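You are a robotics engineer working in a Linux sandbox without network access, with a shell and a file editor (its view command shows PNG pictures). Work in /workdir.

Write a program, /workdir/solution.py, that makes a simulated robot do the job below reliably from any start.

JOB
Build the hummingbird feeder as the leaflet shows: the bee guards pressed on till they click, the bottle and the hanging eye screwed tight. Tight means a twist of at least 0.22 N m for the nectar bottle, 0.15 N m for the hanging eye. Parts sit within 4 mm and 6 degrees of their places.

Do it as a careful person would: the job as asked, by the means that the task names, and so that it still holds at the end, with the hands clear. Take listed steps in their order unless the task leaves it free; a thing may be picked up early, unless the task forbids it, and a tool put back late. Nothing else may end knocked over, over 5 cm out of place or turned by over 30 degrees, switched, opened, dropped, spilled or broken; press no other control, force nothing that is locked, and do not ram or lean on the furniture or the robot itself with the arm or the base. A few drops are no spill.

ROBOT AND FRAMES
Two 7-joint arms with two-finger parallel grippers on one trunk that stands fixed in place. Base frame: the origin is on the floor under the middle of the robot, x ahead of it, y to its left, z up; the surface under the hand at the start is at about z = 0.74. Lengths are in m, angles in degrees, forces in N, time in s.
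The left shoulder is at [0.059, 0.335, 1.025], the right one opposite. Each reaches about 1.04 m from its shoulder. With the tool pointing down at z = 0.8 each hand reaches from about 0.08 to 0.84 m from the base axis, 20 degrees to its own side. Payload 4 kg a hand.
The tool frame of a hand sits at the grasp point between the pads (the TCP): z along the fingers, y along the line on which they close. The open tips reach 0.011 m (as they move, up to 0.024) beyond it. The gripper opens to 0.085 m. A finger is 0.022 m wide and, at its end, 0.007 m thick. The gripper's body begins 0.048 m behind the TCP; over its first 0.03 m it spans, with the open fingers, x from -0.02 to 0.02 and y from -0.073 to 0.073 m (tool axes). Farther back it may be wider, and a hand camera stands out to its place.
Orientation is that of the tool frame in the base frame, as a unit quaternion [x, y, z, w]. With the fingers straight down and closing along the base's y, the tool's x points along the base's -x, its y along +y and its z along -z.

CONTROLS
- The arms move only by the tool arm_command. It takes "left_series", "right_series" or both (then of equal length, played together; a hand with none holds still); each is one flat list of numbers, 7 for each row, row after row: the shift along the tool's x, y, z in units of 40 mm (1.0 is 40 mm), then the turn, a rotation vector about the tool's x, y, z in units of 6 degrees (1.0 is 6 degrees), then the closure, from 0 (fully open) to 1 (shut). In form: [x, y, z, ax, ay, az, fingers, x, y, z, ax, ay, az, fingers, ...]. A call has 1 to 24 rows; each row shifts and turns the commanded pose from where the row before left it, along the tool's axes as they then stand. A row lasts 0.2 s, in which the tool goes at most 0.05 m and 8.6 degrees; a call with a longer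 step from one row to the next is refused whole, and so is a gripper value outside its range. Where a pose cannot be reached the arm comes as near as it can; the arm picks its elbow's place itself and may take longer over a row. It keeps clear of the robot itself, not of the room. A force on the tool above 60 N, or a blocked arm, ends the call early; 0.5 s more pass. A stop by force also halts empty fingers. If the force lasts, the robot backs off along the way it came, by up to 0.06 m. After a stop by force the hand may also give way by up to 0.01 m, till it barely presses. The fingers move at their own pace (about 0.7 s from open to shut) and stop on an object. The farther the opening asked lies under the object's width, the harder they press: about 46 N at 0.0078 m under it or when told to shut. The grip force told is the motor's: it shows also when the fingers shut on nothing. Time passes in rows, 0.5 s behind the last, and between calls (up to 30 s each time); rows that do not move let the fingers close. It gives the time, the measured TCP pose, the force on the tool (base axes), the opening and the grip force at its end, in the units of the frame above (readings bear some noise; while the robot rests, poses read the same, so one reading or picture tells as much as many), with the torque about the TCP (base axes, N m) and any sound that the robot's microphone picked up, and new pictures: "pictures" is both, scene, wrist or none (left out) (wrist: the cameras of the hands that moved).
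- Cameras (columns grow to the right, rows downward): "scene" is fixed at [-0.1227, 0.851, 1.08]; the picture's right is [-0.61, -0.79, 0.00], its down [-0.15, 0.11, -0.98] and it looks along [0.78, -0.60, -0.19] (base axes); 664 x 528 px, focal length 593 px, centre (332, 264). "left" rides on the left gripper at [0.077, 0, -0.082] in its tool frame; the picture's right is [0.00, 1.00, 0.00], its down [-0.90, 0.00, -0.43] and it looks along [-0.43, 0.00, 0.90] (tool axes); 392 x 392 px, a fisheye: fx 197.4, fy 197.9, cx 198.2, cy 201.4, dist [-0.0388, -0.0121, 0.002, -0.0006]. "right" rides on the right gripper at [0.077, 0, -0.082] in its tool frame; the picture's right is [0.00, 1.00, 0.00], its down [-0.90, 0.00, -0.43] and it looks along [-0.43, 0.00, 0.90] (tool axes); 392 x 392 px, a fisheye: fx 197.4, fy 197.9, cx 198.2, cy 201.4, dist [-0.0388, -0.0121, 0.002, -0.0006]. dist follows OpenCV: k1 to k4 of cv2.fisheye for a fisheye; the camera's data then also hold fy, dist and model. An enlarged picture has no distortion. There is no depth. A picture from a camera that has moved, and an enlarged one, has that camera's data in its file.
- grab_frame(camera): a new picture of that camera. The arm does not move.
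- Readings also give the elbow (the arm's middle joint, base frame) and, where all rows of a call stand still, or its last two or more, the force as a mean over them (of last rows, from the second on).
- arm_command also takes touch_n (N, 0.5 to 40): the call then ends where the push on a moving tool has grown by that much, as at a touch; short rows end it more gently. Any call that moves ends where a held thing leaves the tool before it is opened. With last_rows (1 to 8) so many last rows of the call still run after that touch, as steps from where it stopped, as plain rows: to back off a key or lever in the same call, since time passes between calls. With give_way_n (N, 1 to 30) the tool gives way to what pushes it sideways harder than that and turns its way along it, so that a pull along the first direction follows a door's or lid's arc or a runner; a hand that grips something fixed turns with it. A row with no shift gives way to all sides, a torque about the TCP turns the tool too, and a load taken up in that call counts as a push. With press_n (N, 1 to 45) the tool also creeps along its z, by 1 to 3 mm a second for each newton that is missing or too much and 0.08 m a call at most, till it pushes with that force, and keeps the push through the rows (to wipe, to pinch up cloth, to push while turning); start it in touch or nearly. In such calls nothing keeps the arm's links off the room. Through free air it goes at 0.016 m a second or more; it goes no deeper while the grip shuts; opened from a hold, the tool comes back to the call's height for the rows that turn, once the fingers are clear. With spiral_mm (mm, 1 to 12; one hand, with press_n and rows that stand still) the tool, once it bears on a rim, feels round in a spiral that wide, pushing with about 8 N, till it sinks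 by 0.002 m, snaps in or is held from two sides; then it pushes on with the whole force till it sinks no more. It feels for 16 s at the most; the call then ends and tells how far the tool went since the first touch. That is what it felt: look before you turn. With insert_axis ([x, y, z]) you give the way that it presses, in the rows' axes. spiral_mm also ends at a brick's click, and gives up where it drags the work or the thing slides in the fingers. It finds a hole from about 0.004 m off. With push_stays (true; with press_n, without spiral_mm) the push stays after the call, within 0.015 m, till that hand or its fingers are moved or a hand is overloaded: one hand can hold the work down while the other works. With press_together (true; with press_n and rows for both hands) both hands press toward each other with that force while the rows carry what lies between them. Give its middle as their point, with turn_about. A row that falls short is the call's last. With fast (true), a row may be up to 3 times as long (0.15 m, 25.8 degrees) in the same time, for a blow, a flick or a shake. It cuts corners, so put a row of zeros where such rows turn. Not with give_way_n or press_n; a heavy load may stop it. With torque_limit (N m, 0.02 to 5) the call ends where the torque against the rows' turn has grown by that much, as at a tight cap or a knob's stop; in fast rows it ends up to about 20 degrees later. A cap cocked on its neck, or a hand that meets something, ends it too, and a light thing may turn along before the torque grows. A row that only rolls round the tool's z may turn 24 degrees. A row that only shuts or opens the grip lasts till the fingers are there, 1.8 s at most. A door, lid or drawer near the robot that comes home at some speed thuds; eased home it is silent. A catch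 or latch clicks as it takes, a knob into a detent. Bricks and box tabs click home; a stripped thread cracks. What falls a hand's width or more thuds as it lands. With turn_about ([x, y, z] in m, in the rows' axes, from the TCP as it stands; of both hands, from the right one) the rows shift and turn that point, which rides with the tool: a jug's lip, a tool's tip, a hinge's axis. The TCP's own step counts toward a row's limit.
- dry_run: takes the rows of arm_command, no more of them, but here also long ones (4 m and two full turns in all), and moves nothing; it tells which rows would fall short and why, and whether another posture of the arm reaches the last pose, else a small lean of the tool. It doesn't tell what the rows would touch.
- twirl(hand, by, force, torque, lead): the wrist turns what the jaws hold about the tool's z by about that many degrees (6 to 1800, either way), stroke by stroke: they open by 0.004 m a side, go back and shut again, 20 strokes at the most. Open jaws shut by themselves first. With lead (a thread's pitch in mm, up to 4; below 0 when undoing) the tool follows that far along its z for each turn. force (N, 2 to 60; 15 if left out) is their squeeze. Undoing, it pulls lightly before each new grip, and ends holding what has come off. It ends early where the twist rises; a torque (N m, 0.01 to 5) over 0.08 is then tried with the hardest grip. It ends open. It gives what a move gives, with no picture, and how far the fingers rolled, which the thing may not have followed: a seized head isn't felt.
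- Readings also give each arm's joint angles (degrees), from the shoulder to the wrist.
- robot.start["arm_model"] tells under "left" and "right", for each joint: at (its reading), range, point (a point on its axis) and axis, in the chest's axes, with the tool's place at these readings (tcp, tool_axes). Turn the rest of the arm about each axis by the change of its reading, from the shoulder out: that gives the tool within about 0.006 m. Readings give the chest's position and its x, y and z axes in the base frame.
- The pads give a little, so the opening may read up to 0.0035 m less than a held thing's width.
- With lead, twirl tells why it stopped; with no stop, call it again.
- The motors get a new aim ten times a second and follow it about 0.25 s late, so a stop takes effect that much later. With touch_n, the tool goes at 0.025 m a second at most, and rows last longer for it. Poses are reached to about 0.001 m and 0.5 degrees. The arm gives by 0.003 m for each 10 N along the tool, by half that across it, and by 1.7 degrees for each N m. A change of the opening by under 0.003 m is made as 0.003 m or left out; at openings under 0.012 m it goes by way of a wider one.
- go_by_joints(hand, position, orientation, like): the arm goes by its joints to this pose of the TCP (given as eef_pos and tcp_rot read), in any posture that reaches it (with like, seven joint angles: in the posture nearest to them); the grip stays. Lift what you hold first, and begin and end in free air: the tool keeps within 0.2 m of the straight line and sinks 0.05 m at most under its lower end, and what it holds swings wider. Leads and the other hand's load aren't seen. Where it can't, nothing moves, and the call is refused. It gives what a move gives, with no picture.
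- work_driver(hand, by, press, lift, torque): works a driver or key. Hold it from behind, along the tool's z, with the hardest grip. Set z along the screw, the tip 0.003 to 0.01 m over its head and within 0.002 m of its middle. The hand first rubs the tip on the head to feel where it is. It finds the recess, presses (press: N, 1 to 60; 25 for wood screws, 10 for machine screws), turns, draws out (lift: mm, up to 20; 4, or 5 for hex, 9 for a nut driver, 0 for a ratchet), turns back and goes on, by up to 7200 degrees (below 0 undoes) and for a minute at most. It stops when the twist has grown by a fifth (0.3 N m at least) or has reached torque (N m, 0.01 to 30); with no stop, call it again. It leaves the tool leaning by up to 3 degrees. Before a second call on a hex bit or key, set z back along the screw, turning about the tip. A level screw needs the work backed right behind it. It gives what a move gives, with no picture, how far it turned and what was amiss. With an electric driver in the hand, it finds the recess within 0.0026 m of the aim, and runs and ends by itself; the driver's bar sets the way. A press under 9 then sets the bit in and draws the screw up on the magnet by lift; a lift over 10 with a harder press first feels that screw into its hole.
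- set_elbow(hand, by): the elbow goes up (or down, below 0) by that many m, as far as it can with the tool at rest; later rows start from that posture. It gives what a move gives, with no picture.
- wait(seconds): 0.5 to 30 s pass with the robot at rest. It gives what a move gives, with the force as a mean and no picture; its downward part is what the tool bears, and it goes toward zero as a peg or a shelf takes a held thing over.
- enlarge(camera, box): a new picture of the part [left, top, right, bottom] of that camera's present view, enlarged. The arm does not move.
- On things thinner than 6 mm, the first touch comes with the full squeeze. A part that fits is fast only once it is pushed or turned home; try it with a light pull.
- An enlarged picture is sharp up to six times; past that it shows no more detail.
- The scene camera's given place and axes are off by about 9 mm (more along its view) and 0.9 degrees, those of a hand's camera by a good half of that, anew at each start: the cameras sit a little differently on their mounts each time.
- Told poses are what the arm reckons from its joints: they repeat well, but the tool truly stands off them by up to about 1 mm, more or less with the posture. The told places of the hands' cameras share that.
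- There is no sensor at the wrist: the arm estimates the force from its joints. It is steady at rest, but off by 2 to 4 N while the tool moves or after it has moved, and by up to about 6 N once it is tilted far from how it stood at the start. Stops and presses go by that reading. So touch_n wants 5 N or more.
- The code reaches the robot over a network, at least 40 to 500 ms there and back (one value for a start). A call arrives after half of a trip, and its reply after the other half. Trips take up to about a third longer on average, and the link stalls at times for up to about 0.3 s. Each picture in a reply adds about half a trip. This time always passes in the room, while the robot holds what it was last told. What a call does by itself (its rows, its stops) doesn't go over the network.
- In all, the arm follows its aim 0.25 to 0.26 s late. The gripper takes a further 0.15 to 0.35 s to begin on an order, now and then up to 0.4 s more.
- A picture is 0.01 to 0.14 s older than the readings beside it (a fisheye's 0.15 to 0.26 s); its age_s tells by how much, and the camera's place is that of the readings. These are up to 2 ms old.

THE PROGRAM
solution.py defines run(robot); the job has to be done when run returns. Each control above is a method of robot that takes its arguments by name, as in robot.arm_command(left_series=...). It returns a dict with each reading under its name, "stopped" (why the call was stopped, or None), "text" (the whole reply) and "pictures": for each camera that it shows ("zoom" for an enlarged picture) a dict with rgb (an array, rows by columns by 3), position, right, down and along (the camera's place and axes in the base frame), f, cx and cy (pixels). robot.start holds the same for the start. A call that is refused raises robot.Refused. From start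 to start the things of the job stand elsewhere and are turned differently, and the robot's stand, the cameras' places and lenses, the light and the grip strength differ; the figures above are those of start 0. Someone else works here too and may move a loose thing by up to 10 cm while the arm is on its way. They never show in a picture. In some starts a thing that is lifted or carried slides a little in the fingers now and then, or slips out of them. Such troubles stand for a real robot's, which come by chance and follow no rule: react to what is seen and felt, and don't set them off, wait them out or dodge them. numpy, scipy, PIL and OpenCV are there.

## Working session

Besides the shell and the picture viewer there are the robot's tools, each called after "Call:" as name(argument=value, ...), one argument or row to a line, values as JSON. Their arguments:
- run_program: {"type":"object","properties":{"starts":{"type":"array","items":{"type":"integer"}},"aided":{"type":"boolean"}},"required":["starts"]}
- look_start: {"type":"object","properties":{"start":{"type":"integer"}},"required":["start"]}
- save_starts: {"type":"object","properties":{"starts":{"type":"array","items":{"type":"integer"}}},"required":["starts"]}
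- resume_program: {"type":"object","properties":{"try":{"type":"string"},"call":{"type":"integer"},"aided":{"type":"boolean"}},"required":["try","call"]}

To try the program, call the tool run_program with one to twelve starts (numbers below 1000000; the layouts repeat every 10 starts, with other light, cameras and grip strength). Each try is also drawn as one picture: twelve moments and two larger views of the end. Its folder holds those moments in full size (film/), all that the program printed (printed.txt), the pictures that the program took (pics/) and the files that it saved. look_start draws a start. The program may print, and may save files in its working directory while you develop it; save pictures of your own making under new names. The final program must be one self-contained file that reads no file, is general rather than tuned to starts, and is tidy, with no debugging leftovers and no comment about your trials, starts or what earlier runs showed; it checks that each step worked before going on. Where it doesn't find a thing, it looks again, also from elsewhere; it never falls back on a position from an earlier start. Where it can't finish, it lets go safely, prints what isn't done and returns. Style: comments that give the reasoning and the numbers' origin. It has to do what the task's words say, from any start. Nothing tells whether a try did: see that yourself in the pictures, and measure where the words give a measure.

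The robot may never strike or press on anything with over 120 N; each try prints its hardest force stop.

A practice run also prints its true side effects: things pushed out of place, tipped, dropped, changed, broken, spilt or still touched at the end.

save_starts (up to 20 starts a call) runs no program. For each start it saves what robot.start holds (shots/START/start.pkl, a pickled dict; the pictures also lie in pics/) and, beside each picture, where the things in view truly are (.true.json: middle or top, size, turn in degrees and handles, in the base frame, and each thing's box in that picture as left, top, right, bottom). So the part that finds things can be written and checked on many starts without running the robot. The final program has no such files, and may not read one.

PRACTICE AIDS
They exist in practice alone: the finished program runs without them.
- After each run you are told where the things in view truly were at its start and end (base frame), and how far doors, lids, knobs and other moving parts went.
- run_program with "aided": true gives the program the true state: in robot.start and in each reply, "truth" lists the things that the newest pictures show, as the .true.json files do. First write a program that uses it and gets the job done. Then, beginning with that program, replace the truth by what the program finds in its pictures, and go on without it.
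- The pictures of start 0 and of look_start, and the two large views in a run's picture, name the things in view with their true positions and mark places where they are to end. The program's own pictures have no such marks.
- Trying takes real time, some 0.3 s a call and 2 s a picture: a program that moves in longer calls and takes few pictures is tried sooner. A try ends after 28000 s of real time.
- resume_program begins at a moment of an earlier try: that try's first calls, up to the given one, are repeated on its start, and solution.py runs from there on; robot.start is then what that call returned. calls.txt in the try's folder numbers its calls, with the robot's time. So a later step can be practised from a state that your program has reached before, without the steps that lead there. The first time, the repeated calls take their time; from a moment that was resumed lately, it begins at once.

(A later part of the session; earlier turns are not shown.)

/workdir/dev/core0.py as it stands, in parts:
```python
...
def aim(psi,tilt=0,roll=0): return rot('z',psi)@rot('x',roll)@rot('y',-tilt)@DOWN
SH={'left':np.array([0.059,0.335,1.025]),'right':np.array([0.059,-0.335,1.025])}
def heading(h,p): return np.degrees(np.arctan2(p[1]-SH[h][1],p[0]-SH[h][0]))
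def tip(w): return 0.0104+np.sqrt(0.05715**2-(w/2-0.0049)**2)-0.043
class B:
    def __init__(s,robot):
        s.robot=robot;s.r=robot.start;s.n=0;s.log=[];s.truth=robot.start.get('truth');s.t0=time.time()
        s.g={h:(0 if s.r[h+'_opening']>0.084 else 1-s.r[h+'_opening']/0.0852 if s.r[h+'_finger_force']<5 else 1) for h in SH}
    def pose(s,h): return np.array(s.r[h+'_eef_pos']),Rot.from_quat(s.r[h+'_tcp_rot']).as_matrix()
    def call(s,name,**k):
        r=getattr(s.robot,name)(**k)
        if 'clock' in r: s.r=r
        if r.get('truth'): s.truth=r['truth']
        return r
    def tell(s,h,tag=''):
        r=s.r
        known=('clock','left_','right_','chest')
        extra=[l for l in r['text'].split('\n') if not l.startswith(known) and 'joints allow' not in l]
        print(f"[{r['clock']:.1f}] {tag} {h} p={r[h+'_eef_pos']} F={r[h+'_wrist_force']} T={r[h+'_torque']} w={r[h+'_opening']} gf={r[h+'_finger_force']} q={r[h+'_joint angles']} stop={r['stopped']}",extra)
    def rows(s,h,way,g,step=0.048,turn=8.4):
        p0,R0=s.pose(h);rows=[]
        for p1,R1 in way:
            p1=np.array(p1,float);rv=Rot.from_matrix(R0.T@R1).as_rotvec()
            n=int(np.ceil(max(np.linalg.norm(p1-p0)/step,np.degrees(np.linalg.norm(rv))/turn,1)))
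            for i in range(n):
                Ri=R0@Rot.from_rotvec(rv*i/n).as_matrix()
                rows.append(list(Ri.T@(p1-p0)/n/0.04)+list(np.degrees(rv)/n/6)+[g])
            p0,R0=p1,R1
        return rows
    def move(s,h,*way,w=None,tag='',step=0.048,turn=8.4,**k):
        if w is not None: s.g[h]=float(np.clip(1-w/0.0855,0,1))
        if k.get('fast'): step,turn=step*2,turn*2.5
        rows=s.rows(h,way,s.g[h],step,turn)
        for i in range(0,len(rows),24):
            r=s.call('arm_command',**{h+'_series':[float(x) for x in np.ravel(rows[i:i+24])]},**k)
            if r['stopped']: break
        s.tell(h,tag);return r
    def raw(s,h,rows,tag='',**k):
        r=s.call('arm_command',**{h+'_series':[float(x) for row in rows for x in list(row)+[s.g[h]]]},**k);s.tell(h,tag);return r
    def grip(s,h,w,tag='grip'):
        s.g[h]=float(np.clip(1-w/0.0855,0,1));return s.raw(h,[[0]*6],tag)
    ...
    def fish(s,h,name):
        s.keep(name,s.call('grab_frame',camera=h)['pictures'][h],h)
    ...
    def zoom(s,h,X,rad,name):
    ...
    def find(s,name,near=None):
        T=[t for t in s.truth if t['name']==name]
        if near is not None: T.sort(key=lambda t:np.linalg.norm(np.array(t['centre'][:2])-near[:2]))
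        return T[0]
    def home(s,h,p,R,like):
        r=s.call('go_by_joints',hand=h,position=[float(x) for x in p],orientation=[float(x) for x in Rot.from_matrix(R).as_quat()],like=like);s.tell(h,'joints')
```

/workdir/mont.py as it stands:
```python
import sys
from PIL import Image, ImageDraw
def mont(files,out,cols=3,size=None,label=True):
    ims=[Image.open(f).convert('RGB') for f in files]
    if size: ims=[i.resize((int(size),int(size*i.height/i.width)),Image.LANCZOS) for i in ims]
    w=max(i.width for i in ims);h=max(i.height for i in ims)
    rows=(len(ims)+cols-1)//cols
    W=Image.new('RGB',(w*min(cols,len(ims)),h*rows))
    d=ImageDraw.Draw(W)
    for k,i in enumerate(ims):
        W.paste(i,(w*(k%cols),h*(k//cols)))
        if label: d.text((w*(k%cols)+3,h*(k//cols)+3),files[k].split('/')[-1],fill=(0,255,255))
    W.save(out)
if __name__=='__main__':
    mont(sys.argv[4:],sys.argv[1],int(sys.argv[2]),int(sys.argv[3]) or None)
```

Call:
run_program(
  starts=[2,3,7,8],
  aided=true,
)

```text
start 2: the program ran to its end; ended at 30 s after 30 calls; force stops 0; side effects: none; picture: runs/004_start2/film.png
truly, at the start (base frame, m): feeder base middle [0.749, 0.257, 0.767], turned 78.0 degrees; perch ring middle [0.663, 0.594, 0.747], turned -72.0 degrees; gasket middle [0.531, 0.283, 0.743], turned 111.0 degrees; feeder flower middle [0.618, -0.018, 0.747], turned -31.0 degrees; feeder flower middle [0.668, 0.135, 0.747], turned -19.0 degrees; feeder flower middle [0.54, -0.031, 0.747], turned -40.0 degrees; feeder flower middle [0.892, 0.005, 0.747], turned -42.0 degrees; feeder flower middle [0.672, -0.077, 0.747], turned 163.0 degrees; ant moat middle [0.73, -0.224, 0.75], turned -21.0 degrees; bee guard middle [0.503,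 0.147, 0.747], turned 48.0 degrees; bee guard middle [0.541, 0.144, 0.747], turned -100.0 degrees; bee guard middle [0.726, -0.067, 0.747], turned -117.0 degrees; bee guard middle [0.792, 0.054, 0.747], turned 92.0 degrees; bee guard middle [0.583, -0.212, 0.747], turned -7.0 degrees; nectar bottle middle [0.607, 0.267, 0.769], turned -86.0 degrees; hanging eye middle [0.637, -0.259, 0.748], turned 25.0 degrees
truly, at the end (base frame, m): feeder base middle [0.749, 0.257, 0.767], turned 78.0 degrees; perch ring middle [0.663, 0.594, 0.747], turned -72.0 degrees; gasket middle [0.531, 0.283, 0.743], turned 111.0 degrees; feeder flower middle [0.618, -0.018, 0.747], turned -31.0 degrees; feeder flower middle [0.668, 0.135, 0.747], turned -19.0 degrees; feeder flower middle [0.54, -0.031, 0.747], turned -40.0 degrees; feeder flower middle [0.892, 0.005, 0.747], turned -42.0 degrees; feeder flower middle [0.672, -0.077, 0.747], turned 163.0 degrees; ant moat middle [0.73, -0.224, 0.75], turned -21.0 degrees; bee guard middle [0.503, 0.147, 0.747], turned 48.0 degrees; bee guard middle [0.541, 0.144, 0.747], turned -100.0 degrees; bee guard middle [0.726, -0.067, 0.747], turned -117.0 degrees; bee guard middle [0.792, 0.054, 0.747], turned 92.0 degrees; bee guard middle [0.583, -0.212, 0.747], turned -7.0 degrees; nectar bottle middle [0.607, 0.267, 0.769], turned -86.0 degrees; hanging eye middle [0.637, -0.259, 0.748], turned 25.0 degrees
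t0 1798451915.4249415
[6.4] joints left p=[0.4594, 0.4203, 1.0401] F=[-0.8, -0.3, 1.4] T=[0.04, -0.12, 0.06] w=0.0853 gf=0.0 q=[-7.7, -1.1, 10.9, 114.5, -11.0, 43.2, 25.0] stop=None []
[10.9]  left p=[0.4598, 0.1408, 1.0399] F=[1.3, -0.5, -0.6] T=[-0.05, 0.09, 0.07] w=0.0853 gf=0.1 q=[18.3, 6.2, -18.3, 107.1, 22.0, 48.5, -47.8] stop=None []
[14.9]  left p=[0.4593, 0.4201, 1.04] F=[-0.4, -1.8, -0.4] T=[0.19, -0.11, 0.21] w=0.0853 gf=0.0 q=[-8.6, -1.0, 10.0, 114.5, -11.1, 43.2, 25.1] stop=None []
[22.3] joints right p=[0.4601, -0.3604, 1.0402] F=[0.0, 0.5, 1.3] T=[0.05, -0.03, -0.11] w=0.0853 gf=0.0 q=[-22.3, -2.2, -14.8, 115.5, -5.6, 41.7, 10.9] stop=None []
[26.3]  right p=[0.4608, -0.0989, 1.04] F=[-0.9, -0.1, 1.1] T=[0.13, -0.12, -0.05] w=0.0853 gf=0.2 q=[10.0, 11.9, -36.4, 102.4, 30.8, 53.6, -60.6] stop=None []
[30.3]  right p=[0.4601, -0.3613, 1.0393] F=[-0.2, 0.4, 1.0] T=[0.07, -0.06, 0.04] w=0.0853 gf=0.0 q=[-21.7, -1.9, -13.9, 115.3, -6.0, 42.0, 11.5] stop=None []
t1 1798452030.1591053 30.3

start 3: the program ran to its end; ended at 33 s after 30 calls; force stops 0; side effects: none; picture: runs/004_start3/film.png
truly, at the start (base frame, m): feeder base middle [0.748, 0.215, 0.767], turned 87.0 degrees; perch ring middle [0.607, 0.479, 0.747], turned 81.0 degrees; gasket middle [0.595, 0.206, 0.743], turned 160.0 degrees; feeder flower middle [0.562, 0.268, 0.747], turned -116.0 degrees; feeder flower middle [0.74, -0.105, 0.747], turned 84.0 degrees; feeder flower middle [0.635, 0.1, 0.747], turned 102.0 degrees; feeder flower middle [0.518, -0.288, 0.747], turned -133.0 degrees; feeder flower middle [0.795, -0.203, 0.747], turned -172.0 degrees; ant moat middle [0.562, 0.09, 0.75], turned -48.0 degrees; bee guard middle [0.476, 0.326, 0.747],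 turned -58.0 degrees; bee guard middle [0.529, -0.105, 0.747], turned 63.0 degrees; bee guard middle [0.729, -0.156, 0.747], turned 90.0 degrees; bee guard middle [0.604, -0.185, 0.747], turned 173.0 degrees; bee guard middle [0.6, -0.253, 0.747], turned 95.0 degrees; nectar bottle middle [0.769, 0.032, 0.769], turned 71.0 degrees; hanging eye middle [0.672, -0.126, 0.748], turned 82.0 degrees
truly, at the end (base frame, m): feeder base middle [0.748, 0.215, 0.767], turned 87.0 degrees; perch ring middle [0.607, 0.479, 0.747], turned 81.0 degrees; gasket middle [0.595, 0.206, 0.743], turned 160.0 degrees; feeder flower middle [0.562, 0.268, 0.747], turned -116.0 degrees; feeder flower middle [0.74, -0.105, 0.747], turned 84.0 degrees; feeder flower middle [0.635, 0.1, 0.747], turned 102.0 degrees; feeder flower middle [0.518, -0.288, 0.747], turned -133.0 degrees; feeder flower middle [0.795, -0.203, 0.747], turned -172.0 degrees; ant moat middle [0.562, 0.09, 0.75], turned -48.0 degrees; bee guard middle [0.476, 0.326, 0.747], turned -58.0 degrees; bee guard middle [0.529, -0.105, 0.747], turned 63.0 degrees; bee guard middle [0.729, -0.156, 0.747], turned 90.0 degrees; bee guard middle [0.604, -0.185, 0.747], turned 173.0 degrees; bee guard middle [0.6, -0.253, 0.747], turned 95.0 degrees; nectar bottle middle [0.769, 0.032, 0.769], turned 71.0 degrees; hanging eye middle [0.672, -0.126, 0.748], turned 82.0 degrees
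t0 1798451917.5025368
[9.8] joints left p=[0.4606, 0.42, 1.0395] F=[2.2, 2.2, 0.5] T=[-0.19, 0.43, -0.15] w=0.0852 gf=0.1 q=[11.4, -1.5, 29.7, 114.8, -10.1, 43.2, 24.0] stop=None []
[13.7]  left p=[0.4577, 0.141, 1.0405] F=[1.0, 2.0, 0.0] T=[-0.18, 0.21, -0.19] w=0.0852 gf=0.1 q=[33.4, 5.2, -1.7, 107.8, 19.1, 47.8, -45.5] stop=None []
[17.7]  left p=[0.4608, 0.4178, 1.041] F=[1.5, 1.8, 0.1] T=[-0.14, 0.4, -0.12] w=0.0852 gf=0.0 q=[8.1, -1.6, 25.7, 114.7, -9.5, 43.1, 23.6] stop=None []
[24.9] joints right p=[0.4597, -0.3602, 1.0397] F=[-1.1, -2.0, 0.7] T=[0.32, -0.22, 0.14] w=0.0852 gf=0.1 q=[-19.4, -2.2, -12.2, 115.6, -5.2, 41.8, 10.3] stop=None []
[29.1]  right p=[0.4611, -0.1006, 1.0406] F=[-0.2, -2.6, 0.4] T=[0.35, -0.13, -0.04] w=0.0852 gf=0.0 q=[11.6, 11.2, -33.9, 102.7, 29.8, 52.9, -59.1] stop=None []
[33.1]  right p=[0.4598, -0.3577, 1.0396] F=[-0.8, -1.1, 0.7] T=[0.18, -0.15, 0.1] w=0.0852 gf=0.0 q=[-5.3, -2.5, 0.8, 116.0, -3.9, 41.7, 8.5] stop=None []
t1 1798452037.8775206 33.1

start 7: the program ran to its end; ended at 42 s after 30 calls; force stops 0; side effects: none; picture: runs/004_start7/film.png
truly, at the start (base frame, m): feeder base middle [0.749, 0.142, 0.767], turned 24.0 degrees; perch ring middle [0.686, 0.417, 0.747], turned -15.0 degrees; gasket middle [0.57, 0.147, 0.743], turned -119.0 degrees; feeder flower middle [0.602, 0.064, 0.747], turned 132.0 degrees; feeder flower middle [0.53, 0.071, 0.747], turned 110.0 degrees; feeder flower middle [0.823, -0.001, 0.747], turned -113.0 degrees; feeder flower middle [0.65, -0.276, 0.747], turned -7.0 degrees; feeder flower middle [0.591, -0.18, 0.747], turned -66.0 degrees; ant moat middle [0.659, -0.1, 0.75], turned 74.0 degrees; bee guard middle [0.595, 0.244, 0.747], turned -83.0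 degrees; bee guard middle [0.581, -0.033, 0.747], turned 135.0 degrees; bee guard middle [0.546, -0.077, 0.747], turned -171.0 degrees; bee guard middle [0.72, -0.078, 0.747], turned 132.0 degrees; bee guard middle [0.656, -0.201, 0.747], turned -143.0 degrees; nectar bottle middle [0.764, -0.29, 0.769], turned 107.0 degrees; hanging eye middle [0.718, -0.001, 0.748], turned 26.0 degrees
truly, at the end (base frame, m): feeder base middle [0.749, 0.142, 0.767], turned 24.0 degrees; perch ring middle [0.686, 0.417, 0.747], turned -15.0 degrees; gasket middle [0.57, 0.147, 0.743], turned -119.0 degrees; feeder flower middle [0.602, 0.064, 0.747], turned 132.0 degrees; feeder flower middle [0.53, 0.071, 0.747], turned 110.0 degrees; feeder flower middle [0.823, -0.001, 0.747], turned -113.0 degrees; feeder flower middle [0.65, -0.276, 0.747], turned -7.0 degrees; feeder flower middle [0.591, -0.18, 0.747], turned -66.0 degrees; ant moat middle [0.659, -0.1, 0.75], turned 74.0 degrees; bee guard middle [0.595, 0.244, 0.747], turned -83.0 degrees; bee guard middle [0.581, -0.033, 0.747], turned 135.0 degrees; bee guard middle [0.546, -0.077, 0.747], turned -171.0 degrees; bee guard middle [0.72, -0.078, 0.747], turned 132.0 degrees; bee guard middle [0.656, -0.201, 0.747], turned -143.0 degrees; nectar bottle middle [0.764, -0.29, 0.769], turned 107.0 degrees; hanging eye middle [0.718, -0.001, 0.748], turned 26.0 degrees
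t0 1798451919.8423538
[7.1] joints left p=[0.4598, 0.4201, 1.0402] F=[-1.7, -3.1, -1.6] T=[0.34, -0.33, 0.21] w=0.0851 gf=0.0 q=[-13.6, -0.7, 5.4, 114.1, -11.7, 43.5, 25.9] stop=None []
[14.1]  left p=[0.4606, 0.1408, 1.0389] F=[-0.9, -1.7, -0.5] T=[0.26, -0.21, 0.37] w=0.0851 gf=0.1 q=[14.1, 6.7, -23.1, 107.2, 23.4, 48.4, -49.4] stop=None []
[20.9]  left p=[0.4591, 0.4179, 1.0406] F=[-2.2, -1.9, 1.1] T=[0.26, -0.12, 0.25] w=0.0851 gf=0.0 q=[-13.2, -1.1, 5.1, 114.4, -11.1, 43.2, 25.0] stop=None []
[28.7] joints right p=[0.4599, -0.3595, 1.0402] F=[0.5, 1.2, -0.6] T=[-0.2, 0.2, -0.15] w=0.0851 gf=0.0 q=[-30.6, -1.9, -23.1, 115.1, -5.7, 42.0, 10.8] stop=None []
[35.0]  right p=[0.4603, -0.0994, 1.0401] F=[0.4, 0.7, -0.6] T=[-0.08, -0.31, -0.12] w=0.0851 gf=0.1 q=[11.4, 11.5, -34.6, 102.6, 30.2, 53.2, -59.7] stop=None []
[41.5]  right p=[0.4594, -0.3612, 1.0388] F=[0.3, 0.8, -0.5] T=[-0.14, -0.05, -0.17] w=0.0851 gf=0.1 q=[-3.7, -2.6, 3.3, 116.2, -4.6, 41.4, 9.8] stop=None []
t1 1798452059.6626596 41.5

start 8: the program ran to its end; ended at 32 s after 30 calls; force stops 0; side effects: none; picture: runs/004_start8/film.png
truly, at the start (base frame, m): feeder base middle [0.714, 0.18, 0.767], turned -113.0 degrees; perch ring middle [0.716, 0.415, 0.747], turned -4.0 degrees; gasket middle [0.554, 0.389, 0.743], turned 96.0 degrees; feeder flower middle [0.762, -0.166, 0.747], turned 100.0 degrees; feeder flower middle [0.568, 0.052, 0.747], turned 164.0 degrees; feeder flower middle [0.541, 0.12, 0.747], turned 1.0 degrees; feeder flower middle [0.875, -0.25, 0.747], turned -42.0 degrees; feeder flower middle [0.653, -0.414, 0.747], turned -107.0 degrees; ant moat middle [0.583, -0.166, 0.75], turned 41.0 degrees; bee guard middle [0.717, -0.246, 0.747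], turned -147.0 degrees; bee guard middle [0.637, -0.262, 0.747], turned 65.0 degrees; bee guard middle [0.814, -0.325, 0.747], turned 173.0 degrees; bee guard middle [0.505, -0.211, 0.747], turned 68.0 degrees; bee guard middle [0.559, -0.297, 0.747], turned 92.0 degrees; nectar bottle middle [0.751, -0.004, 0.769], turned -42.0 degrees; hanging eye middle [0.689, -0.167, 0.748], turned -79.0 degrees
truly, at the end (base frame, m): feeder base middle [0.714, 0.18, 0.767], turned -113.0 degrees; perch ring middle [0.716, 0.415, 0.747], turned -4.0 degrees; gasket middle [0.554, 0.389, 0.743], turned 96.0 degrees; feeder flower middle [0.762, -0.166, 0.747], turned 100.0 degrees; feeder flower middle [0.568, 0.052, 0.747], turned 164.0 degrees; feeder flower middle [0.541, 0.12, 0.747], turned 1.0 degrees; feeder flower middle [0.875, -0.25, 0.747], turned -42.0 degrees; feeder flower middle [0.653, -0.414, 0.747], turned -107.0 degrees; ant moat middle [0.583, -0.166, 0.75], turned 41.0 degrees; bee guard middle [0.717, -0.246, 0.747], turned -147.0 degrees; bee guard middle [0.637, -0.262, 0.747], turned 65.0 degrees; bee guard middle [0.814, -0.325, 0.747], turned 173.0 degrees; bee guard middle [0.505, -0.211, 0.747], turned 68.0 degrees; bee guard middle [0.559, -0.297, 0.747], turned 92.0 degrees; nectar bottle middle [0.751, -0.004, 0.769], turned -42.0 degrees; hanging eye middle [0.689, -0.167, 0.748], turned -79.0 degrees
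t0 1798451919.1284287
[6.8] joints left p=[0.4596, 0.4202, 1.0404] F=[0.7, -0.7, 0.3] T=[-0.04, -0.3, -0.17] w=0.0852 gf=0.0 q=[-11.1, -0.9, 7.6, 114.3, -11.1, 43.4, 25.1] stop=None []
[11.2]  left p=[0.4599, 0.1417, 1.0393] F=[0.4, -1.0, -0.3] T=[0.21, -0.15, 0.04] w=0.0852 gf=0.1 q=[15.9, 6.4, -20.9, 107.2, 22.7, 48.4, -48.7] stop=None []
[15.6]  left p=[0.461, 0.4168, 1.0403] F=[-0.1, -0.6, -0.4] T=[0.14, -0.22, -0.16] w=0.0852 gf=0.1 q=[-11.2, -0.8, 6.7, 114.2, -10.7, 43.2, 24.3] stop=None []
[22.9] joints right p=[0.4603, -0.3598, 1.0402] F=[-2.1, 1.3, -1.2] T=[-0.15, -0.37, -0.02] w=0.0852 gf=0.1 q=[-33.5, -1.7, -25.9, 114.9, -5.7, 42.2, 10.7] stop=None []
[27.5]  right p=[0.4595, -0.1013, 1.0394] F=[-1.4, 0.8, -0.3] T=[0.01, -0.22, -0.07] w=0.0852 gf=0.0 q=[7.7, 12.0, -39.4, 103.0, 32.1, 53.7, -61.4] stop=None []
[32.0]  right p=[0.4608, -0.3576, 1.0397] F=[-0.4, -0.4, -1.2] T=[0.06, -0.19, 0.03] w=0.0852 gf=0.1 q=[-24.1, -2.0, -16.9, 115.4, -5.9, 41.7, 10.5] stop=None []
t1 1798452033.410368 32.0
```

```bash
cd /workdir; for d in $(ls -d runs/* | tail -4); do grep '^t[01]' $d/printed.txt; done; cut -c1-300 $d/printed.txt
```

```text
t0 1798451915.4249415
t1 1798452030.1591053 30.3
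t0 1798451917.5025368
t1 1798452037.8775206 33.1
t0 1798451919.8423538
t1 1798452059.6626596 41.5
t0 1798451919.1284287
t1 1798452033.410368 32.0
t0 1798451919.1284287
[6.8] joints left p=[0.4596, 0.4202, 1.0404] F=[0.7, -0.7, 0.3] T=[-0.04, -0.3, -0.17] w=0.0852 gf=0.0 q=[-11.1, -0.9, 7.6, 114.3, -11.1, 43.4, 25.1] stop=None []
[11.2]  left p=[0.4599, 0.1417, 1.0393] F=[0.4, -1.0, -0.3] T=[0.21, -0.15, 0.04] w=0.0852 gf=0.1 q=[15.9, 6.4, -20.9, 107.2, 22.7, 48.4, -48.7] stop=None []
[15.6]  left p=[0.461, 0.4168, 1.0403] F=[-0.1, -0.6, -0.4] T=[0.14, -0.22, -0.16] w=0.0852 gf=0.1 q=[-11.2, -0.8, 6.7, 114.2, -10.7, 43.2, 24.3] stop=None []
[22.9] joints right p=[0.4603, -0.3598, 1.0402] F=[-2.1, 1.3, -1.2] T=[-0.15, -0.37, -0.02] w=0.0852 gf=0.1 q=[-33.5, -1.7, -25.9, 114.9, -5.7, 42.2, 10.7] stop=None []
[27.5]  right p=[0.4595, -0.1013, 1.0394] F=[-1.4, 0.8, -0.3] T=[0.01, -0.22, -0.07] w=0.0852 gf=0.0 q=[7.7, 12.0, -39.4, 103.0, 32.1, 53.7, -61.4] stop=None []
[32.0]  right p=[0.4608, -0.3576, 1.0397] F=[-0.4, -0.4, -1.2] T=[0.06, -0.19, 0.03] w=0.0852 gf=0.1 q=[-24.1, -2.0, -16.9, 115.4, -5.9, 41.7, 10.5] stop=None []
t1 1798452033.410368 32.0
```

```bash
cd /workdir && python3 mont.py pics/a.png 6 320 runs/004_start7/0{01,02,03,04,05,06,07,08,09,10,11,12,13,14,15,16,17,18,19,20,21,22,23,24}_sv*.png; python3 -c "
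import pickle,glob,numpy as np
from scipy.spatial.transform import Rotation as Rot
for s in (2,3,7):
  d0=pickle.load(open(f'shots/{s}/start.pkl','rb'))
  for h in ('left','right'):
    R=Rot.from_quat(d0[h+'_tcp_rot']).as_matrix();c=d0['pictures'][h]
    print(s,h,np.round(R.T@(c['position']-d0[h+'_eef_pos']),4),np.round(R.T@c['along'],4))
    for f in sorted(glob.glob(f'runs/004_start{s}/*fish.pkl')):
        d=pickle.load(open(f,'rb'));r=d['read'];c=d['pic']
        if d['hand']!=h: continue
        R=Rot.from_quat(r[h+'_tcp_rot']).as_matrix()
        print('   ',np.round(R.T@(c['position']-r[h+'_eef_pos']),4),np.round(R.T@c['along'],4))
"
```

```text
2 left [ 0.0766  0.0004 -0.0817] [-4.279e-01  2.000e-04  9.038e-01]
    [ 0.0773  0.0002 -0.0814] [-0.4326 -0.0022  0.9016]
    [ 0.0769 -0.     -0.0819] [-0.4306 -0.0014  0.9026]
2 right [ 0.0774  0.001  -0.082 ] [-0.4285  0.0013  0.9036]
    [ 0.0766 -0.0009 -0.0822] [-0.4325 -0.0013  0.9017]
    [ 0.0771 -0.0007 -0.0821] [-0.4331 -0.0039  0.9013]
3 left [ 0.0767  0.0003 -0.0816] [-0.4313 -0.0024  0.9022]
    [ 0.077  -0.0003 -0.0814] [-4.298e-01  4.000e-04  9.029e-01]
    [ 0.0776 -0.     -0.0815] [-0.4285 -0.0019  0.9036]
3 right [ 0.0776  0.0011 -0.0822] [-0.4319 -0.0015  0.9019]
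    [ 0.0762 -0.0011 -0.0826] [-0.4278  0.001   0.9039]
    [ 0.0764 -0.0006 -0.0825] [-4.284e-01 -9.000e-04  9.036e-01]
7 left [ 0.0765  0.0001 -0.0814] [-0.4305  0.0014  0.9026]
    [ 0.0771  0.0003 -0.0815] [-0.4309 -0.0013  0.9024]
    [ 0.0772 -0.     -0.0812] [-4.303e-01 -5.000e-04  9.027e-01]
7 right [ 0.0776  0.0009 -0.0817] [-0.43    0.0012  0.9028]
    [ 0.0784 -0.0011 -0.0813] [-0.4311 -0.0019  0.9024]
    [ 0.0779 -0.0006 -0.0813] [-0.4309 -0.0038  0.9024]
```

View /workdir/pics/a.png

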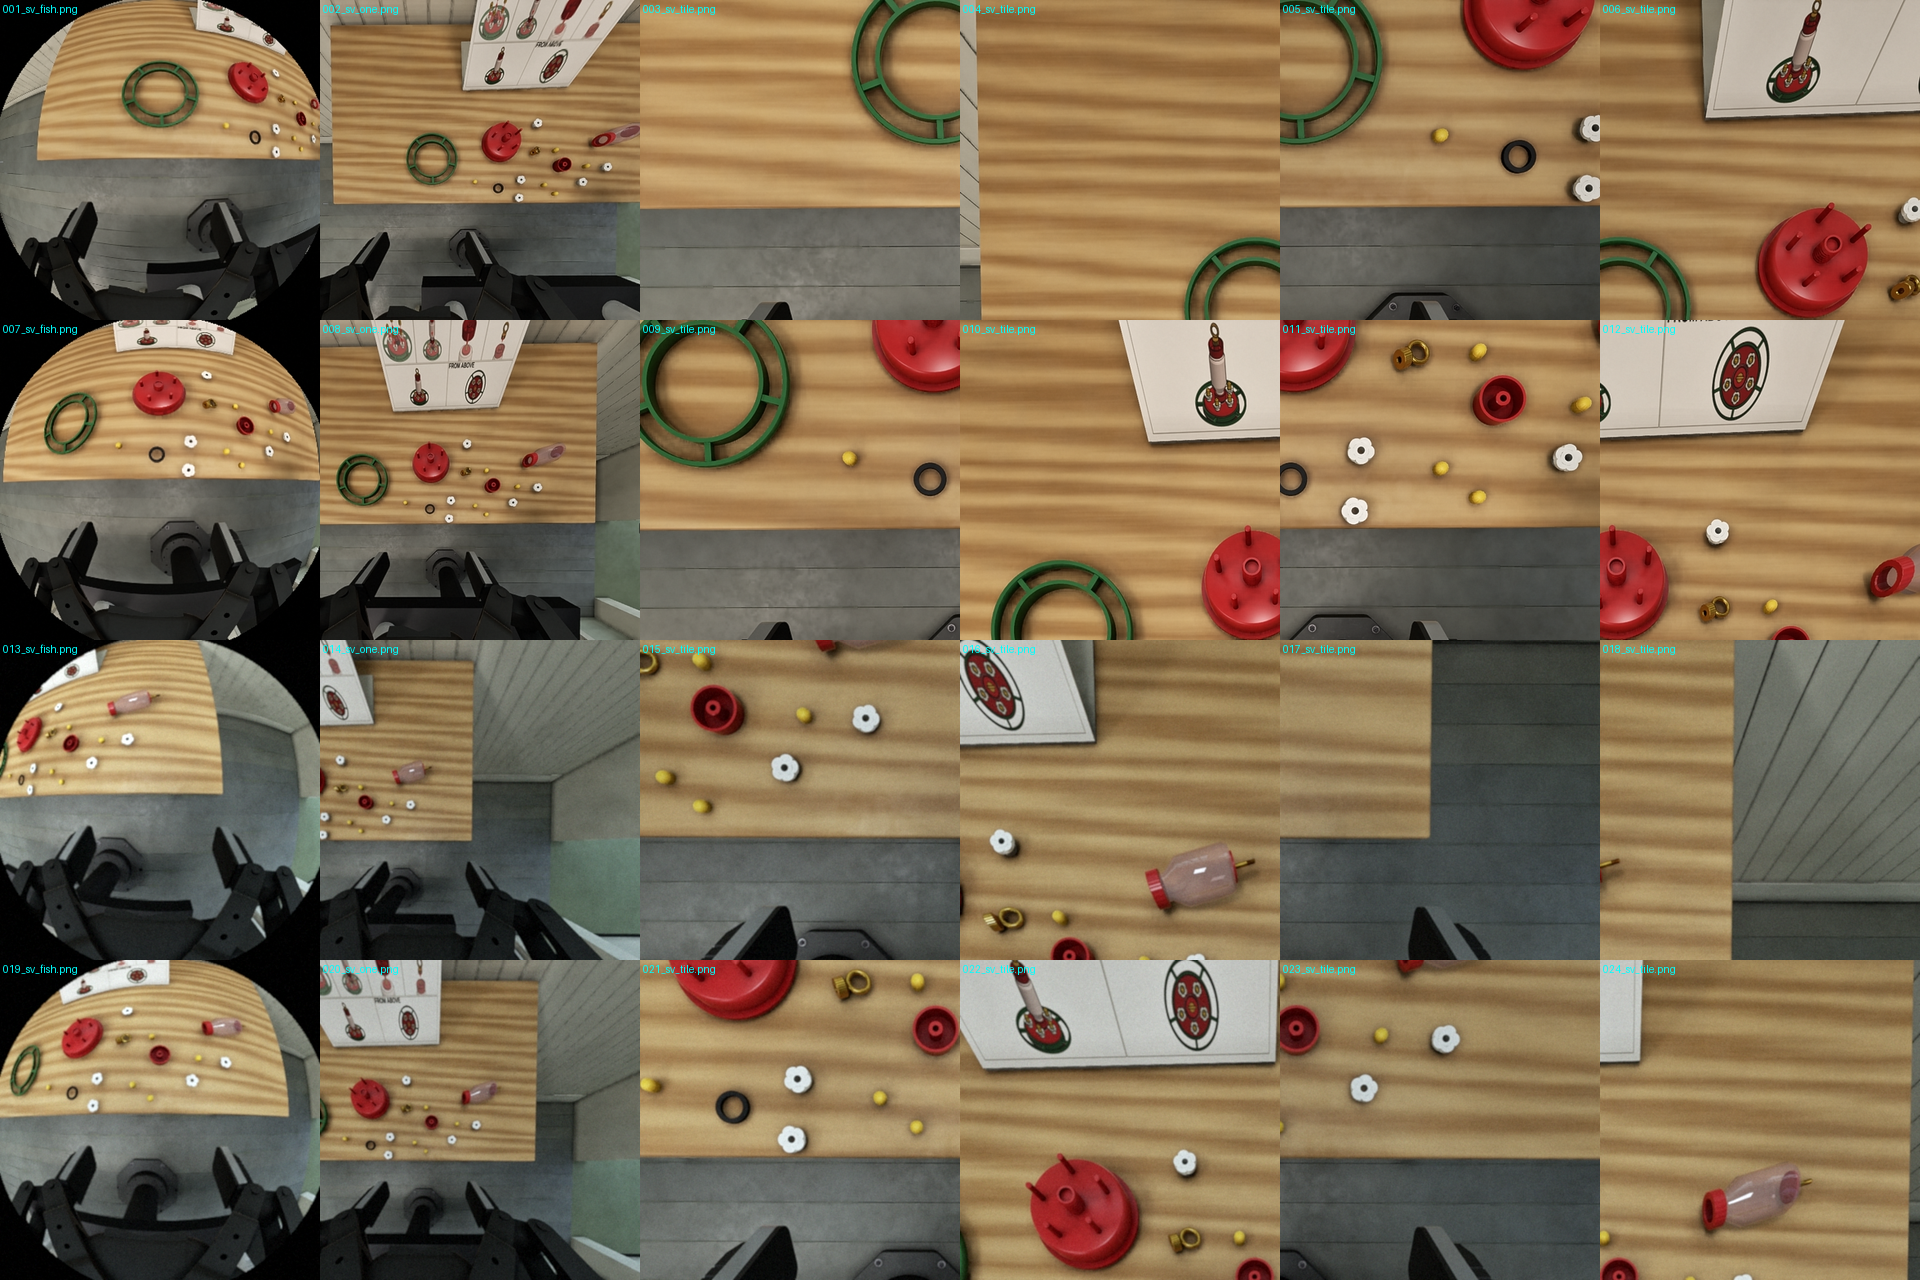

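```bash
cd /workdir && python3 - <<'EOF'
s=open('dev/core0.py').read()
s=s.replace("s.t0=time.time()\n","s.t0=time.time();s.cmd={h:s.pose(h) for h in SH};s.out=open('log.txt','w');s.scene=robot.start.get('pictures',{}).get('scene')\n")
s=s.replace("""        print(f"[{r['clock']:.1f}] {tag} {h} p={r[h+'_eef_pos']} F={r[h+'_wrist_force']} T={r[h+'_torque']} w={r[h+'_opening']} gf={r[h+'_finger_force']} q={r[h+'_joint angles']} stop={r['stopped']}",extra)
""","""        p,R=s.pose(h);e=np.round((p-s.cmd[h][0])*1000,1).tolist();a=np.round(np.degrees(Rot.from_matrix(R@s.cmd[h][1].T).as_rotvec()),1).tolist()
        s.say(f"[{r['clock']:.1f}] {tag} {h[0]} p={r[h+'_eef_pos']} e={e} {a} F={r[h+'_wrist_force']} T={r[h+'_torque']} w={r[h+'_opening']} gf={r[h+'_finger_force']} q7={r[h+'_joint angles'][6]}".replace(', ',','),r['stopped'] or '',extra or '')
    def say(s,*a): print(*a,file=s.out,flush=True)
    def play(s,h,rows,**k):
        r=s.call('arm_command',**{h+'_series':[float(x) for x in np.ravel(rows)]},**k)
        p,R=s.cmd[h]
        for row in rows: p=p+R@np.array(row[:3])*0.04;R=R@Rot.from_rotvec(np.radians(6)*np.array(row[3:6])).as_matrix()
        s.cmd[h]=(p,R)
        if r['stopped'] or 'press_n' in k: s.cmd[h]=s.pose(h)
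        return r
    def show(s,*names):
        for t in s.truth:
            if t['name'] in names: s.say('   TRUE',t['name'],t['centre'],t['yaw'],t['tilt'],t['foot_top_z'])
""")
s=s.replace("p0,R0=s.pose(h);rows=[]","p0,R0=s.cmd[h];rows=[]")
s=s.replace("r=s.call('arm_command',**{h+'_series':[float(x) for x in np.ravel(rows[i:i+24])]},**k)\n            if","r=s.play(h,rows[i:i+24],**k)\n            if")
s=s.replace("r=s.call('arm_command',**{h+'_series':[float(x) for row in rows for x in list(row)+[s.g[h]]]},**k);s.tell","r=s.play(h,[list(row)+[s.g[h]] for row in rows],**k);s.tell")
s=s.replace("like=like);s.tell(h,'joints')","like=like);s.cmd[h]=(np.array(p,float),R);s.tell(h,'joints')")
s+='''
UP=np.array([0,0,1.])
def unit(a): return np.array([np.cos(np.radians(a)),np.sin(np.radians(a)),0])
def near(a,ref,per): return ref+(a-ref+per/2)%per-per/2
def tcp(xy,ztip,R,w):
    # the tool point for which the pads' lowest corner is at ztip and the pad centre line passes xy 5 mm above it
    low=abs(R[2,0])*0.011
    T=np.array([xy[0],xy[1],0.74+ztip+low])
    return T-R[:,2]*tip(w)
def over(b,h,p,R,z=0.86,**k):
    p0,R0=b.cmd[h];way=[]
    if p0[2]<z-0.01: way.append(([p0[0],p0[1],z],R0))
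    way.append(([p[0],p[1],max(z,p[2])],R))
    if p[2]<z: way.append((p,R))
    return b.move(h,*way,**k)
def pick(b,h,p,R,w0,w1,name,X,rad,hov=0.05):
    over(b,h,p+UP*hov,R,w=w0,tag='hover '+name);b.zoom(h,X,rad,name+'_hover')
    b.move(h,(p,R),step=0.02,tag='down');b.grip(h,w1);b.zoom(h,X,rad,name+'_grip');b.show(name)
    b.move(h,(p+UP*0.03,R),step=0.02,tag='lift')
'''
open('dev/core0.py','w').write(s)
EOF
cat > dev/exp1.py <<'EOF'
def posts(B_,r=0.046): return [np.array(B_['centre'])*[1,1,0]+r*unit(B_['yaw']-18+72*k)+UP*0.794 for k in range(5)]
def do_ring(b,h='left'):
    Bs=b.find('feeder base');Rg=b.find('perch ring');c=np.array(Rg['centre']);cb=np.array(Bs['centre'])
    az=near(Rg['yaw']+18,230,72);R=aim(az-270);p=tcp(c+0.098*unit(az),0.003,R,0.008)
    pick(b,h,p,R,0.022,0,'perch ring',c,0.12)
    b.zoom(h,c+UP*0.03,0.12,'ring_held');b.show('perch ring');b.zoom('scene',c,0.14,'ring_scene')
    az2=near(Bs['yaw']+18,az,72);R=aim(az2-270);p=tcp(cb+0.098*unit(az2),0.008,R,0.008)
    over(b,h,p+UP*0.06,R,z=0.87,tag='over base');b.zoom(h,cb,0.12,'ring_over');b.show('perch ring')
    b.move(h,(p-UP*0.002,R),touch_n=6,tag='lower');b.zoom('scene',cb,0.14,'ring_scene');b.show('perch ring','feeder base')
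    b.grip(h,0.02);b.move(h,(p+UP*0.08,R),tag='up');b.zoom(h,cb,0.12,'ring_on');b.show('perch ring','feeder base')
def do_gasket(b,h='left',w=0.037):
    Bs=b.find('feeder base');G=b.find('gasket');c=np.array(G['centre']);cb=np.array(Bs['centre'])
    R=aim(0);p=tcp(c,0.001,R,0.04)
    pick(b,h,p,R,0.055,w,'gasket',c,0.035)
    p=tcp(cb,0.032,R,0.04);over(b,h,p+UP*0.03,R,tag='over');b.zoom(h,cb+UP*0.03,0.04,'gasket_over');b.show('gasket')
    b.move(h,(p,R),touch_n=5,tag='lower');b.zoom(h,cb,0.04,'gasket_low');b.show('gasket')
    b.grip(h,0.047);b.move(h,(p+UP*0.06,R),tag='up');b.zoom(h,cb,0.08,'gasket_on');b.show('gasket','feeder base')
def do_flower(b,F,k,h='left',off=(0,0,0)):
    Bs=b.find('feeder base');c=np.array(F['centre']);P=posts(Bs)[k]
    R=aim(near(F['yaw'],0,36));p=tcp(c,0.005,R,0.03)
    pick(b,h,p,R,0.045,0.028,'feeder flower',c+UP*0.007,0.028)
    b.zoom(h,c+UP*0.037,0.028,'flower_held');c2=np.array(b.find('feeder flower',c)['centre']);d=(c2-c)*[1,1,0]
    p=tcp(P-d+off,0.035,R,0.03);over(b,h,p+UP*0.032,R,tag='over');b.zoom(h,P+UP*0.008,0.035,'flower_over');b.say('post',P,b.find('feeder flower',P))
    b.move(h,(p,R),touch_n=5,tag='lower');b.zoom(h,P,0.035,'flower_low');b.say(b.find('feeder flower',P))
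    b.grip(h,0.038);b.move(h,(p+UP*0.05,R),tag='up');b.zoom(h,P,0.035,'flower_on');b.say(b.find('feeder flower',P));b.show('feeder base')
def do_guard(b,G,k,h='left',off=(0,0,0)):
    Bs=b.find('feeder base');c=np.array(G['centre']);P=posts(Bs)[k]
    R=aim(0);p=tcp(c,0.003,R,0.016)
    pick(b,h,p,R,0.03,0,'bee guard',c,0.02)
    p=tcp(P+off,0.047,R,0.016);over(b,h,p+UP*0.02,R,tag='over');b.zoom(h,P+UP*0.005,0.025,'guard_over');b.say('post',P,b.find('bee guard',P))
    b.move(h,(p,R),touch_n=5,step=0.003,tag='lower');b.zoom(h,P,0.025,'guard_low');b.say(b.find('bee guard',P))
    for i in range(9):
        r=b.raw(h,[[0,0,0.05,0,0,0]],'push')
        if r[h+'_wrist_force'][2]>48 or r['stopped']: break
    b.zoom(h,P,0.025,'guard_pushed');b.say(b.find('bee guard',P))
    b.move(h,(b.pose(h)[0],R),tag='relax')
    b.grip(h,0.025);b.move(h,(p+UP*0.05,R),tag='up');b.zoom(h,P,0.035,'guard_on');b.say(b.find('bee guard',P));b.show('feeder base')
def stand_bottle(b,h,spot,t=45):
    T=b.find('nectar bottle');c=np.array(T['centre']);a=unit(T['yaw']+180);psi=near(T['yaw'],heading(h,c),360)
    R=aim(psi,t);p=c+a*0.005-R[:,2]*0.005
    pick(b,h,p,R,0.08,0.052,'nectar bottle',c,0.09,hov=0.08)
    b.zoom(h,c+UP*0.03,0.09,'bottle_held');b.show('nectar bottle')
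    R2=aim(psi,t-90);M=R2@R.T;foot=c-a*0.0725
    psi2=heading(h,spot)+150*np.sign(psi-heading(h,c));R3=aim(psi2,t-90);M=R3@R.T
    q=np.array([spot[0],spot[1],0.74])+M@(p-foot)
    b.move(h,(p+UP*0.16,R),((p+q)/2+UP*0.14,aim((psi+psi2)/2,t-45)),(q+UP*0.1,R3),(q+UP*0.02,R3),tag='upright');b.zoom(h,q-UP*0.01,0.09,'bottle_upright');b.show('nectar bottle');b.zoom('scene',q,0.2,'scene')
    b.move(h,(q-UP*0.005,R3),touch_n=5,tag='lower');b.grip(h,0.08);p,R=b.cmd[h];b.move(h,(p-R[:,2]*0.07,R),tag='back');b.zoom(h,q,0.09,'bottle_stands');b.show('nectar bottle')
def run(robot):
    b=B(robot);Bs=b.find('feeder base');key=round(Bs['yaw']);h='left'
    b.home(h,[0.5,0.3,0.98],aim(0,0),[0,20,0,95,0,65,0])
    if key==-2:
        do_ring(b);do_gasket(b)
        b.fish(h,'all');do_flower(b,dict(centre=[0.703,0.107,0.747],yaw=-171),0)
    if key==-90:
        do_flower(b,dict(centre=[0.522,0.115,0.747],yaw=-104),0)
        do_guard(b,dict(centre=[0.566,0.087,0.747]),0)
    if key==24:
        c=np.array(Bs['centre']);R=aim(-15,15);p=tcp(c,0.036,R,0.026)
        pick(b,h,p,R,0.04,0,'feeder base',c,0.09)
        q=p+[-0.05,0.11,0];b.move(h,(q+UP*0.03,aim(25,15)),(q,aim(25,15)));b.grip(h,0.04);b.move(h,(q+UP*0.1,aim(25,15)))
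        b.move(h,([0.8,0.12,0.98],aim(0,40)))
        b.zoom(h,[0.96,0.08,0.8],0.08,'leaf');b.fish(h,'f')
    if key==-86+177:
        b.fish(h,'all')
        stand_bottle(b,h,[0.58,0.37])
EOF
cat dev/core0.py dev/exp1.py > solution.py
```

```text
(no output)
```

Call:
run_program(
  starts=[1,9,7,0],
  aided=true,
)

```text
start 1: the program ran to its end; ended at 65 s after 44 calls; force stops 0; side effects: none; picture: runs/005_start1/film.png
truly, at the start (base frame, m): feeder base middle [0.626, 0.237, 0.767], turned -2.0 degrees; perch ring middle [0.687, 0.497, 0.747], turned 41.0 degrees; gasket middle [0.59, 0.118, 0.743], turned -75.0 degrees; feeder flower middle [0.703, 0.107, 0.747], turned -171.0 degrees; feeder flower middle [0.547, -0.004, 0.747], turned -20.0 degrees; feeder flower middle [0.615, -0.274, 0.747], turned 170.0 degrees; feeder flower middle [0.709, -0.27, 0.747], turned -161.0 degrees; feeder flower middle [0.563, -0.123, 0.747], turned 166.0 degrees; ant moat middle [0.703, -0.202, 0.75], turned -178.0 degrees; bee guard middle [0.641, -0.226, 0.747], turned -74.0 degrees; bee guard middle [0.723, -0.077, 0.747], turned 175.0 degrees; bee guard middle [0.813, 0.177, 0.747], turned -59.0 degrees; bee guard middle [0.716, -0.139, 0.747], turned 88.0 degrees; bee guard middle [0.761, -0.083, 0.747], turned -113.0 degrees; nectar bottle middle [0.843, 0.014, 0.769], turned -118.0 degrees; hanging eye middle [0.611, 0.003, 0.748], turned 84.0 degrees
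truly, at the end (base frame, m): feeder base middle [0.626, 0.236, 0.767], turned -1.0 degrees; perch ring middle [0.623, 0.226, 0.766], turned 74.0 degrees; gasket middle [0.587, 0.109, 0.743], turned -73.0 degrees; feeder flower middle [0.67, 0.221, 0.777], turned -171.0 degrees; feeder flower middle [0.547, -0.004, 0.747], turned -20.0 degrees; feeder flower middle [0.615, -0.274, 0.747], turned 170.0 degrees; feeder flower middle [0.709, -0.27, 0.747], turned -161.0 degrees; feeder flower middle [0.563, -0.123, 0.747], turned 166.0 degrees; ant moat middle [0.703, -0.202, 0.75], turned -178.0 degrees; bee guard middle [0.641, -0.226, 0.747], turned -74.0 degrees; bee guard middle [0.723, -0.077, 0.747], turned 175.0 degrees; bee guard middle [0.813, 0.177, 0.747], turned -59.0 degrees; bee guard middle [0.716, -0.139, 0.747], turned 88.0 degrees; bee guard middle [0.761, -0.083, 0.747], turned -113.0 degrees; nectar bottle middle [0.843, 0.014, 0.769], turned -118.0 degrees; hanging eye middle [0.611, 0.003, 0.748], turned 84.0 degrees

start 9: the program ran to its end; ended at 52 s after 39 calls; force stops 0; side effects: none; picture: runs/005_start9/film.png
truly, at the start (base frame, m): feeder base middle [0.69, 0.2, 0.767], turned -90.0 degrees; perch ring middle [0.743, 0.448, 0.747], turned 51.0 degrees; gasket middle [0.53, 0.447, 0.743], turned -104.0 degrees; feeder flower middle [0.522, 0.115, 0.747], turned -104.0 degrees; feeder flower middle [0.57, -0.306, 0.747], turned 89.0 degrees; feeder flower middle [0.848, -0.001, 0.747], turned -114.0 degrees; feeder flower middle [0.693, -0.205, 0.747], turned -10.0 degrees; feeder flower middle [0.566, -0.074, 0.747], turned 84.0 degrees; ant moat middle [0.528, 0.202, 0.75], turned 23.0 degrees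; bee guard middle [0.663, -0.094, 0.747], turned 50.0 degrees; bee guard middle [0.826, 0.151, 0.747], turned -96.0 degrees; bee guard middle [0.589, 0.047, 0.747], turned 92.0 degrees; bee guard middle [0.566, 0.087, 0.747], turned -174.0 degrees; bee guard middle [0.576, 0.002, 0.747], turned -103.0 degrees; nectar bottle middle [0.726, 0.041, 0.769], turned 20.0 degrees; hanging eye middle [0.506, -0.038, 0.748], turned 137.0 degrees
truly, at the end (base frame, m): feeder base middle [0.691, 0.199, 0.767], turned -90.0 degrees; perch ring middle [0.743, 0.448, 0.747], turned 51.0 degrees; gasket middle [0.53, 0.447, 0.743], turned -104.0 degrees; feeder flower middle [0.677, 0.156, 0.777], turned -103.0 degrees; feeder flower middle [0.57, -0.306, 0.747], turned 89.0 degrees; feeder flower middle [0.848, -0.001, 0.747], turned -114.0 degrees; feeder flower middle [0.693, -0.205, 0.747], turned -10.0 degrees; feeder flower middle [0.566, -0.074, 0.747], turned 84.0 degrees; ant moat middle [0.528, 0.202, 0.75], turned 23.0 degrees; bee guard middle [0.663, -0.094, 0.747], turned 50.0 degrees; bee guard middle [0.826, 0.151, 0.747], turned -96.0 degrees; bee guard middle [0.589, 0.047, 0.747], turned 92.0 degrees; bee guard middle [0.677, 0.156, 0.792], turned -175.0 degrees; bee guard middle [0.576, 0.002, 0.747], turned -103.0 degrees; nectar bottle middle [0.726, 0.041, 0.769], turned 20.0 degrees; hanging eye middle [0.506, -0.038, 0.748], turned 137.0 degrees

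start 7: the program ran to its end; ended at 26 s after 13 calls; force stops 0; side effects: none; picture: runs/005_start7/film.png
truly, at the start (base frame, m): feeder base middle [0.749, 0.142, 0.767], turned 24.0 degrees; perch ring middle [0.686, 0.417, 0.747], turned -15.0 degrees; gasket middle [0.57, 0.147, 0.743], turned -119.0 degrees; feeder flower middle [0.602, 0.064, 0.747], turned 132.0 degrees; feeder flower middle [0.53, 0.071, 0.747], turned 110.0 degrees; feeder flower middle [0.823, -0.001, 0.747], turned -113.0 degrees; feeder flower middle [0.65, -0.276, 0.747], turned -7.0 degrees; feeder flower middle [0.591, -0.18, 0.747], turned -66.0 degrees; ant moat middle [0.659, -0.1, 0.75], turned 74.0 degrees; bee guard middle [0.595, 0.244, 0.747], turned -83.0 degrees; bee guard middle [0.581, -0.033, 0.747], turned 135.0 degrees; bee guard middle [0.546, -0.077, 0.747], turned -171.0 degrees; bee guard middle [0.72, -0.078, 0.747], turned 132.0 degrees; bee guard middle [0.656, -0.201, 0.747], turned -143.0 degrees; nectar bottle middle [0.764, -0.29, 0.769], turned 107.0 degrees; hanging eye middle [0.718, -0.001, 0.748], turned 26.0 degrees
truly, at the end (base frame, m): feeder base middle [0.701, 0.256, 0.774], turned 64.0 degrees; perch ring middle [0.687, 0.42, 0.747], turned -15.0 degrees; gasket middle [0.57, 0.147, 0.743], turned -119.0 degrees; feeder flower middle [0.602, 0.064, 0.747], turned 132.0 degrees; feeder flower middle [0.53, 0.071, 0.747], turned 110.0 degrees; feeder flower middle [0.823, -0.001, 0.747], turned -113.0 degrees; feeder flower middle [0.65, -0.276, 0.747], turned -7.0 degrees; feeder flower middle [0.591, -0.18, 0.747], turned -66.0 degrees; ant moat middle [0.659, -0.1, 0.75], turned 74.0 degrees; bee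 guard middle [0.595, 0.244, 0.747], turned -83.0 degrees; bee guard middle [0.581, -0.033, 0.747], turned 135.0 degrees; bee guard middle [0.546, -0.077, 0.747], turned -171.0 degrees; bee guard middle [0.72, -0.078, 0.747], turned 132.0 degrees; bee guard middle [0.656, -0.201, 0.747], turned -143.0 degrees; nectar bottle middle [0.764, -0.29, 0.769], turned 107.0 degrees; hanging eye middle [0.718, -0.001, 0.748], turned 26.0 degrees

start 0: the program ran to its end; ended at 28 s after 16 calls; force stops 0; side effects: none; picture: runs/005_start0/film.png
truly, at the start (base frame, m): feeder base middle [0.72, 0.257, 0.767], turned 91.0 degrees; perch ring middle [0.74, 0.492, 0.747], turned -136.0 degrees; gasket middle [0.534, 0.274, 0.743], turned 100.0 degrees; feeder flower middle [0.585, 0.01, 0.747], turned 26.0 degrees; feeder flower middle [0.715, -0.046, 0.747], turned 58.0 degrees; feeder flower middle [0.66, -0.252, 0.747], turned 138.0 degrees; feeder flower middle [0.551, -0.096, 0.747], turned 89.0 degrees; feeder flower middle [0.691, -0.178, 0.747], turned -15.0 degrees; ant moat middle [0.706, 0.077, 0.75], turned -106.0 degrees; bee guard middle [0.521, -0.144, 0.747], turned -50.0 degrees; bee guard middle [0.51, 0.224, 0.747], turned 60.0 degrees; bee guard middle [0.817, -0.051, 0.747], turned 140.0 degrees; bee guard middle [0.763, -0.11, 0.747], turned 180.0 degrees; bee guard middle [0.497, 0.055, 0.747], turned -147.0 degrees; nectar bottle middle [0.58, 0.196, 0.769], turned -86.0 degrees; hanging eye middle [0.636, -0.054, 0.748], turned -54.0 degrees
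truly, at the end (base frame, m): feeder base middle [0.72, 0.257, 0.767], turned 91.0 degrees; perch ring middle [0.74, 0.492, 0.747], turned -136.0 degrees; gasket middle [0.534, 0.274, 0.743], turned 100.0 degrees; feeder flower middle [0.585, 0.01, 0.747], turned 26.0 degrees; feeder flower middle [0.715, -0.046, 0.747], turned 58.0 degrees; feeder flower middle [0.66, -0.252, 0.747], turned 138.0 degrees; feeder flower middle [0.551, -0.096, 0.747], turned 89.0 degrees; feeder flower middle [0.691, -0.178, 0.747], turned -15.0 degrees; ant moat middle [0.706, 0.077, 0.75], turned -106.0 degrees; bee guard middle [0.521, -0.144, 0.747], turned -50.0 degrees; bee guard middle [0.51, 0.224, 0.747], turned 60.0 degrees; bee guard middle [0.817, -0.051, 0.747], turned 140.0 degrees; bee guard middle [0.763, -0.11, 0.747], turned 180.0 degrees; bee guard middle [0.497, 0.055, 0.747], turned -147.0 degrees; nectar bottle middle [0.581, 0.371, 0.812], turned -146.0 degrees; hanging eye middle [0.636, -0.054, 0.748], turned -54.0 degrees
```

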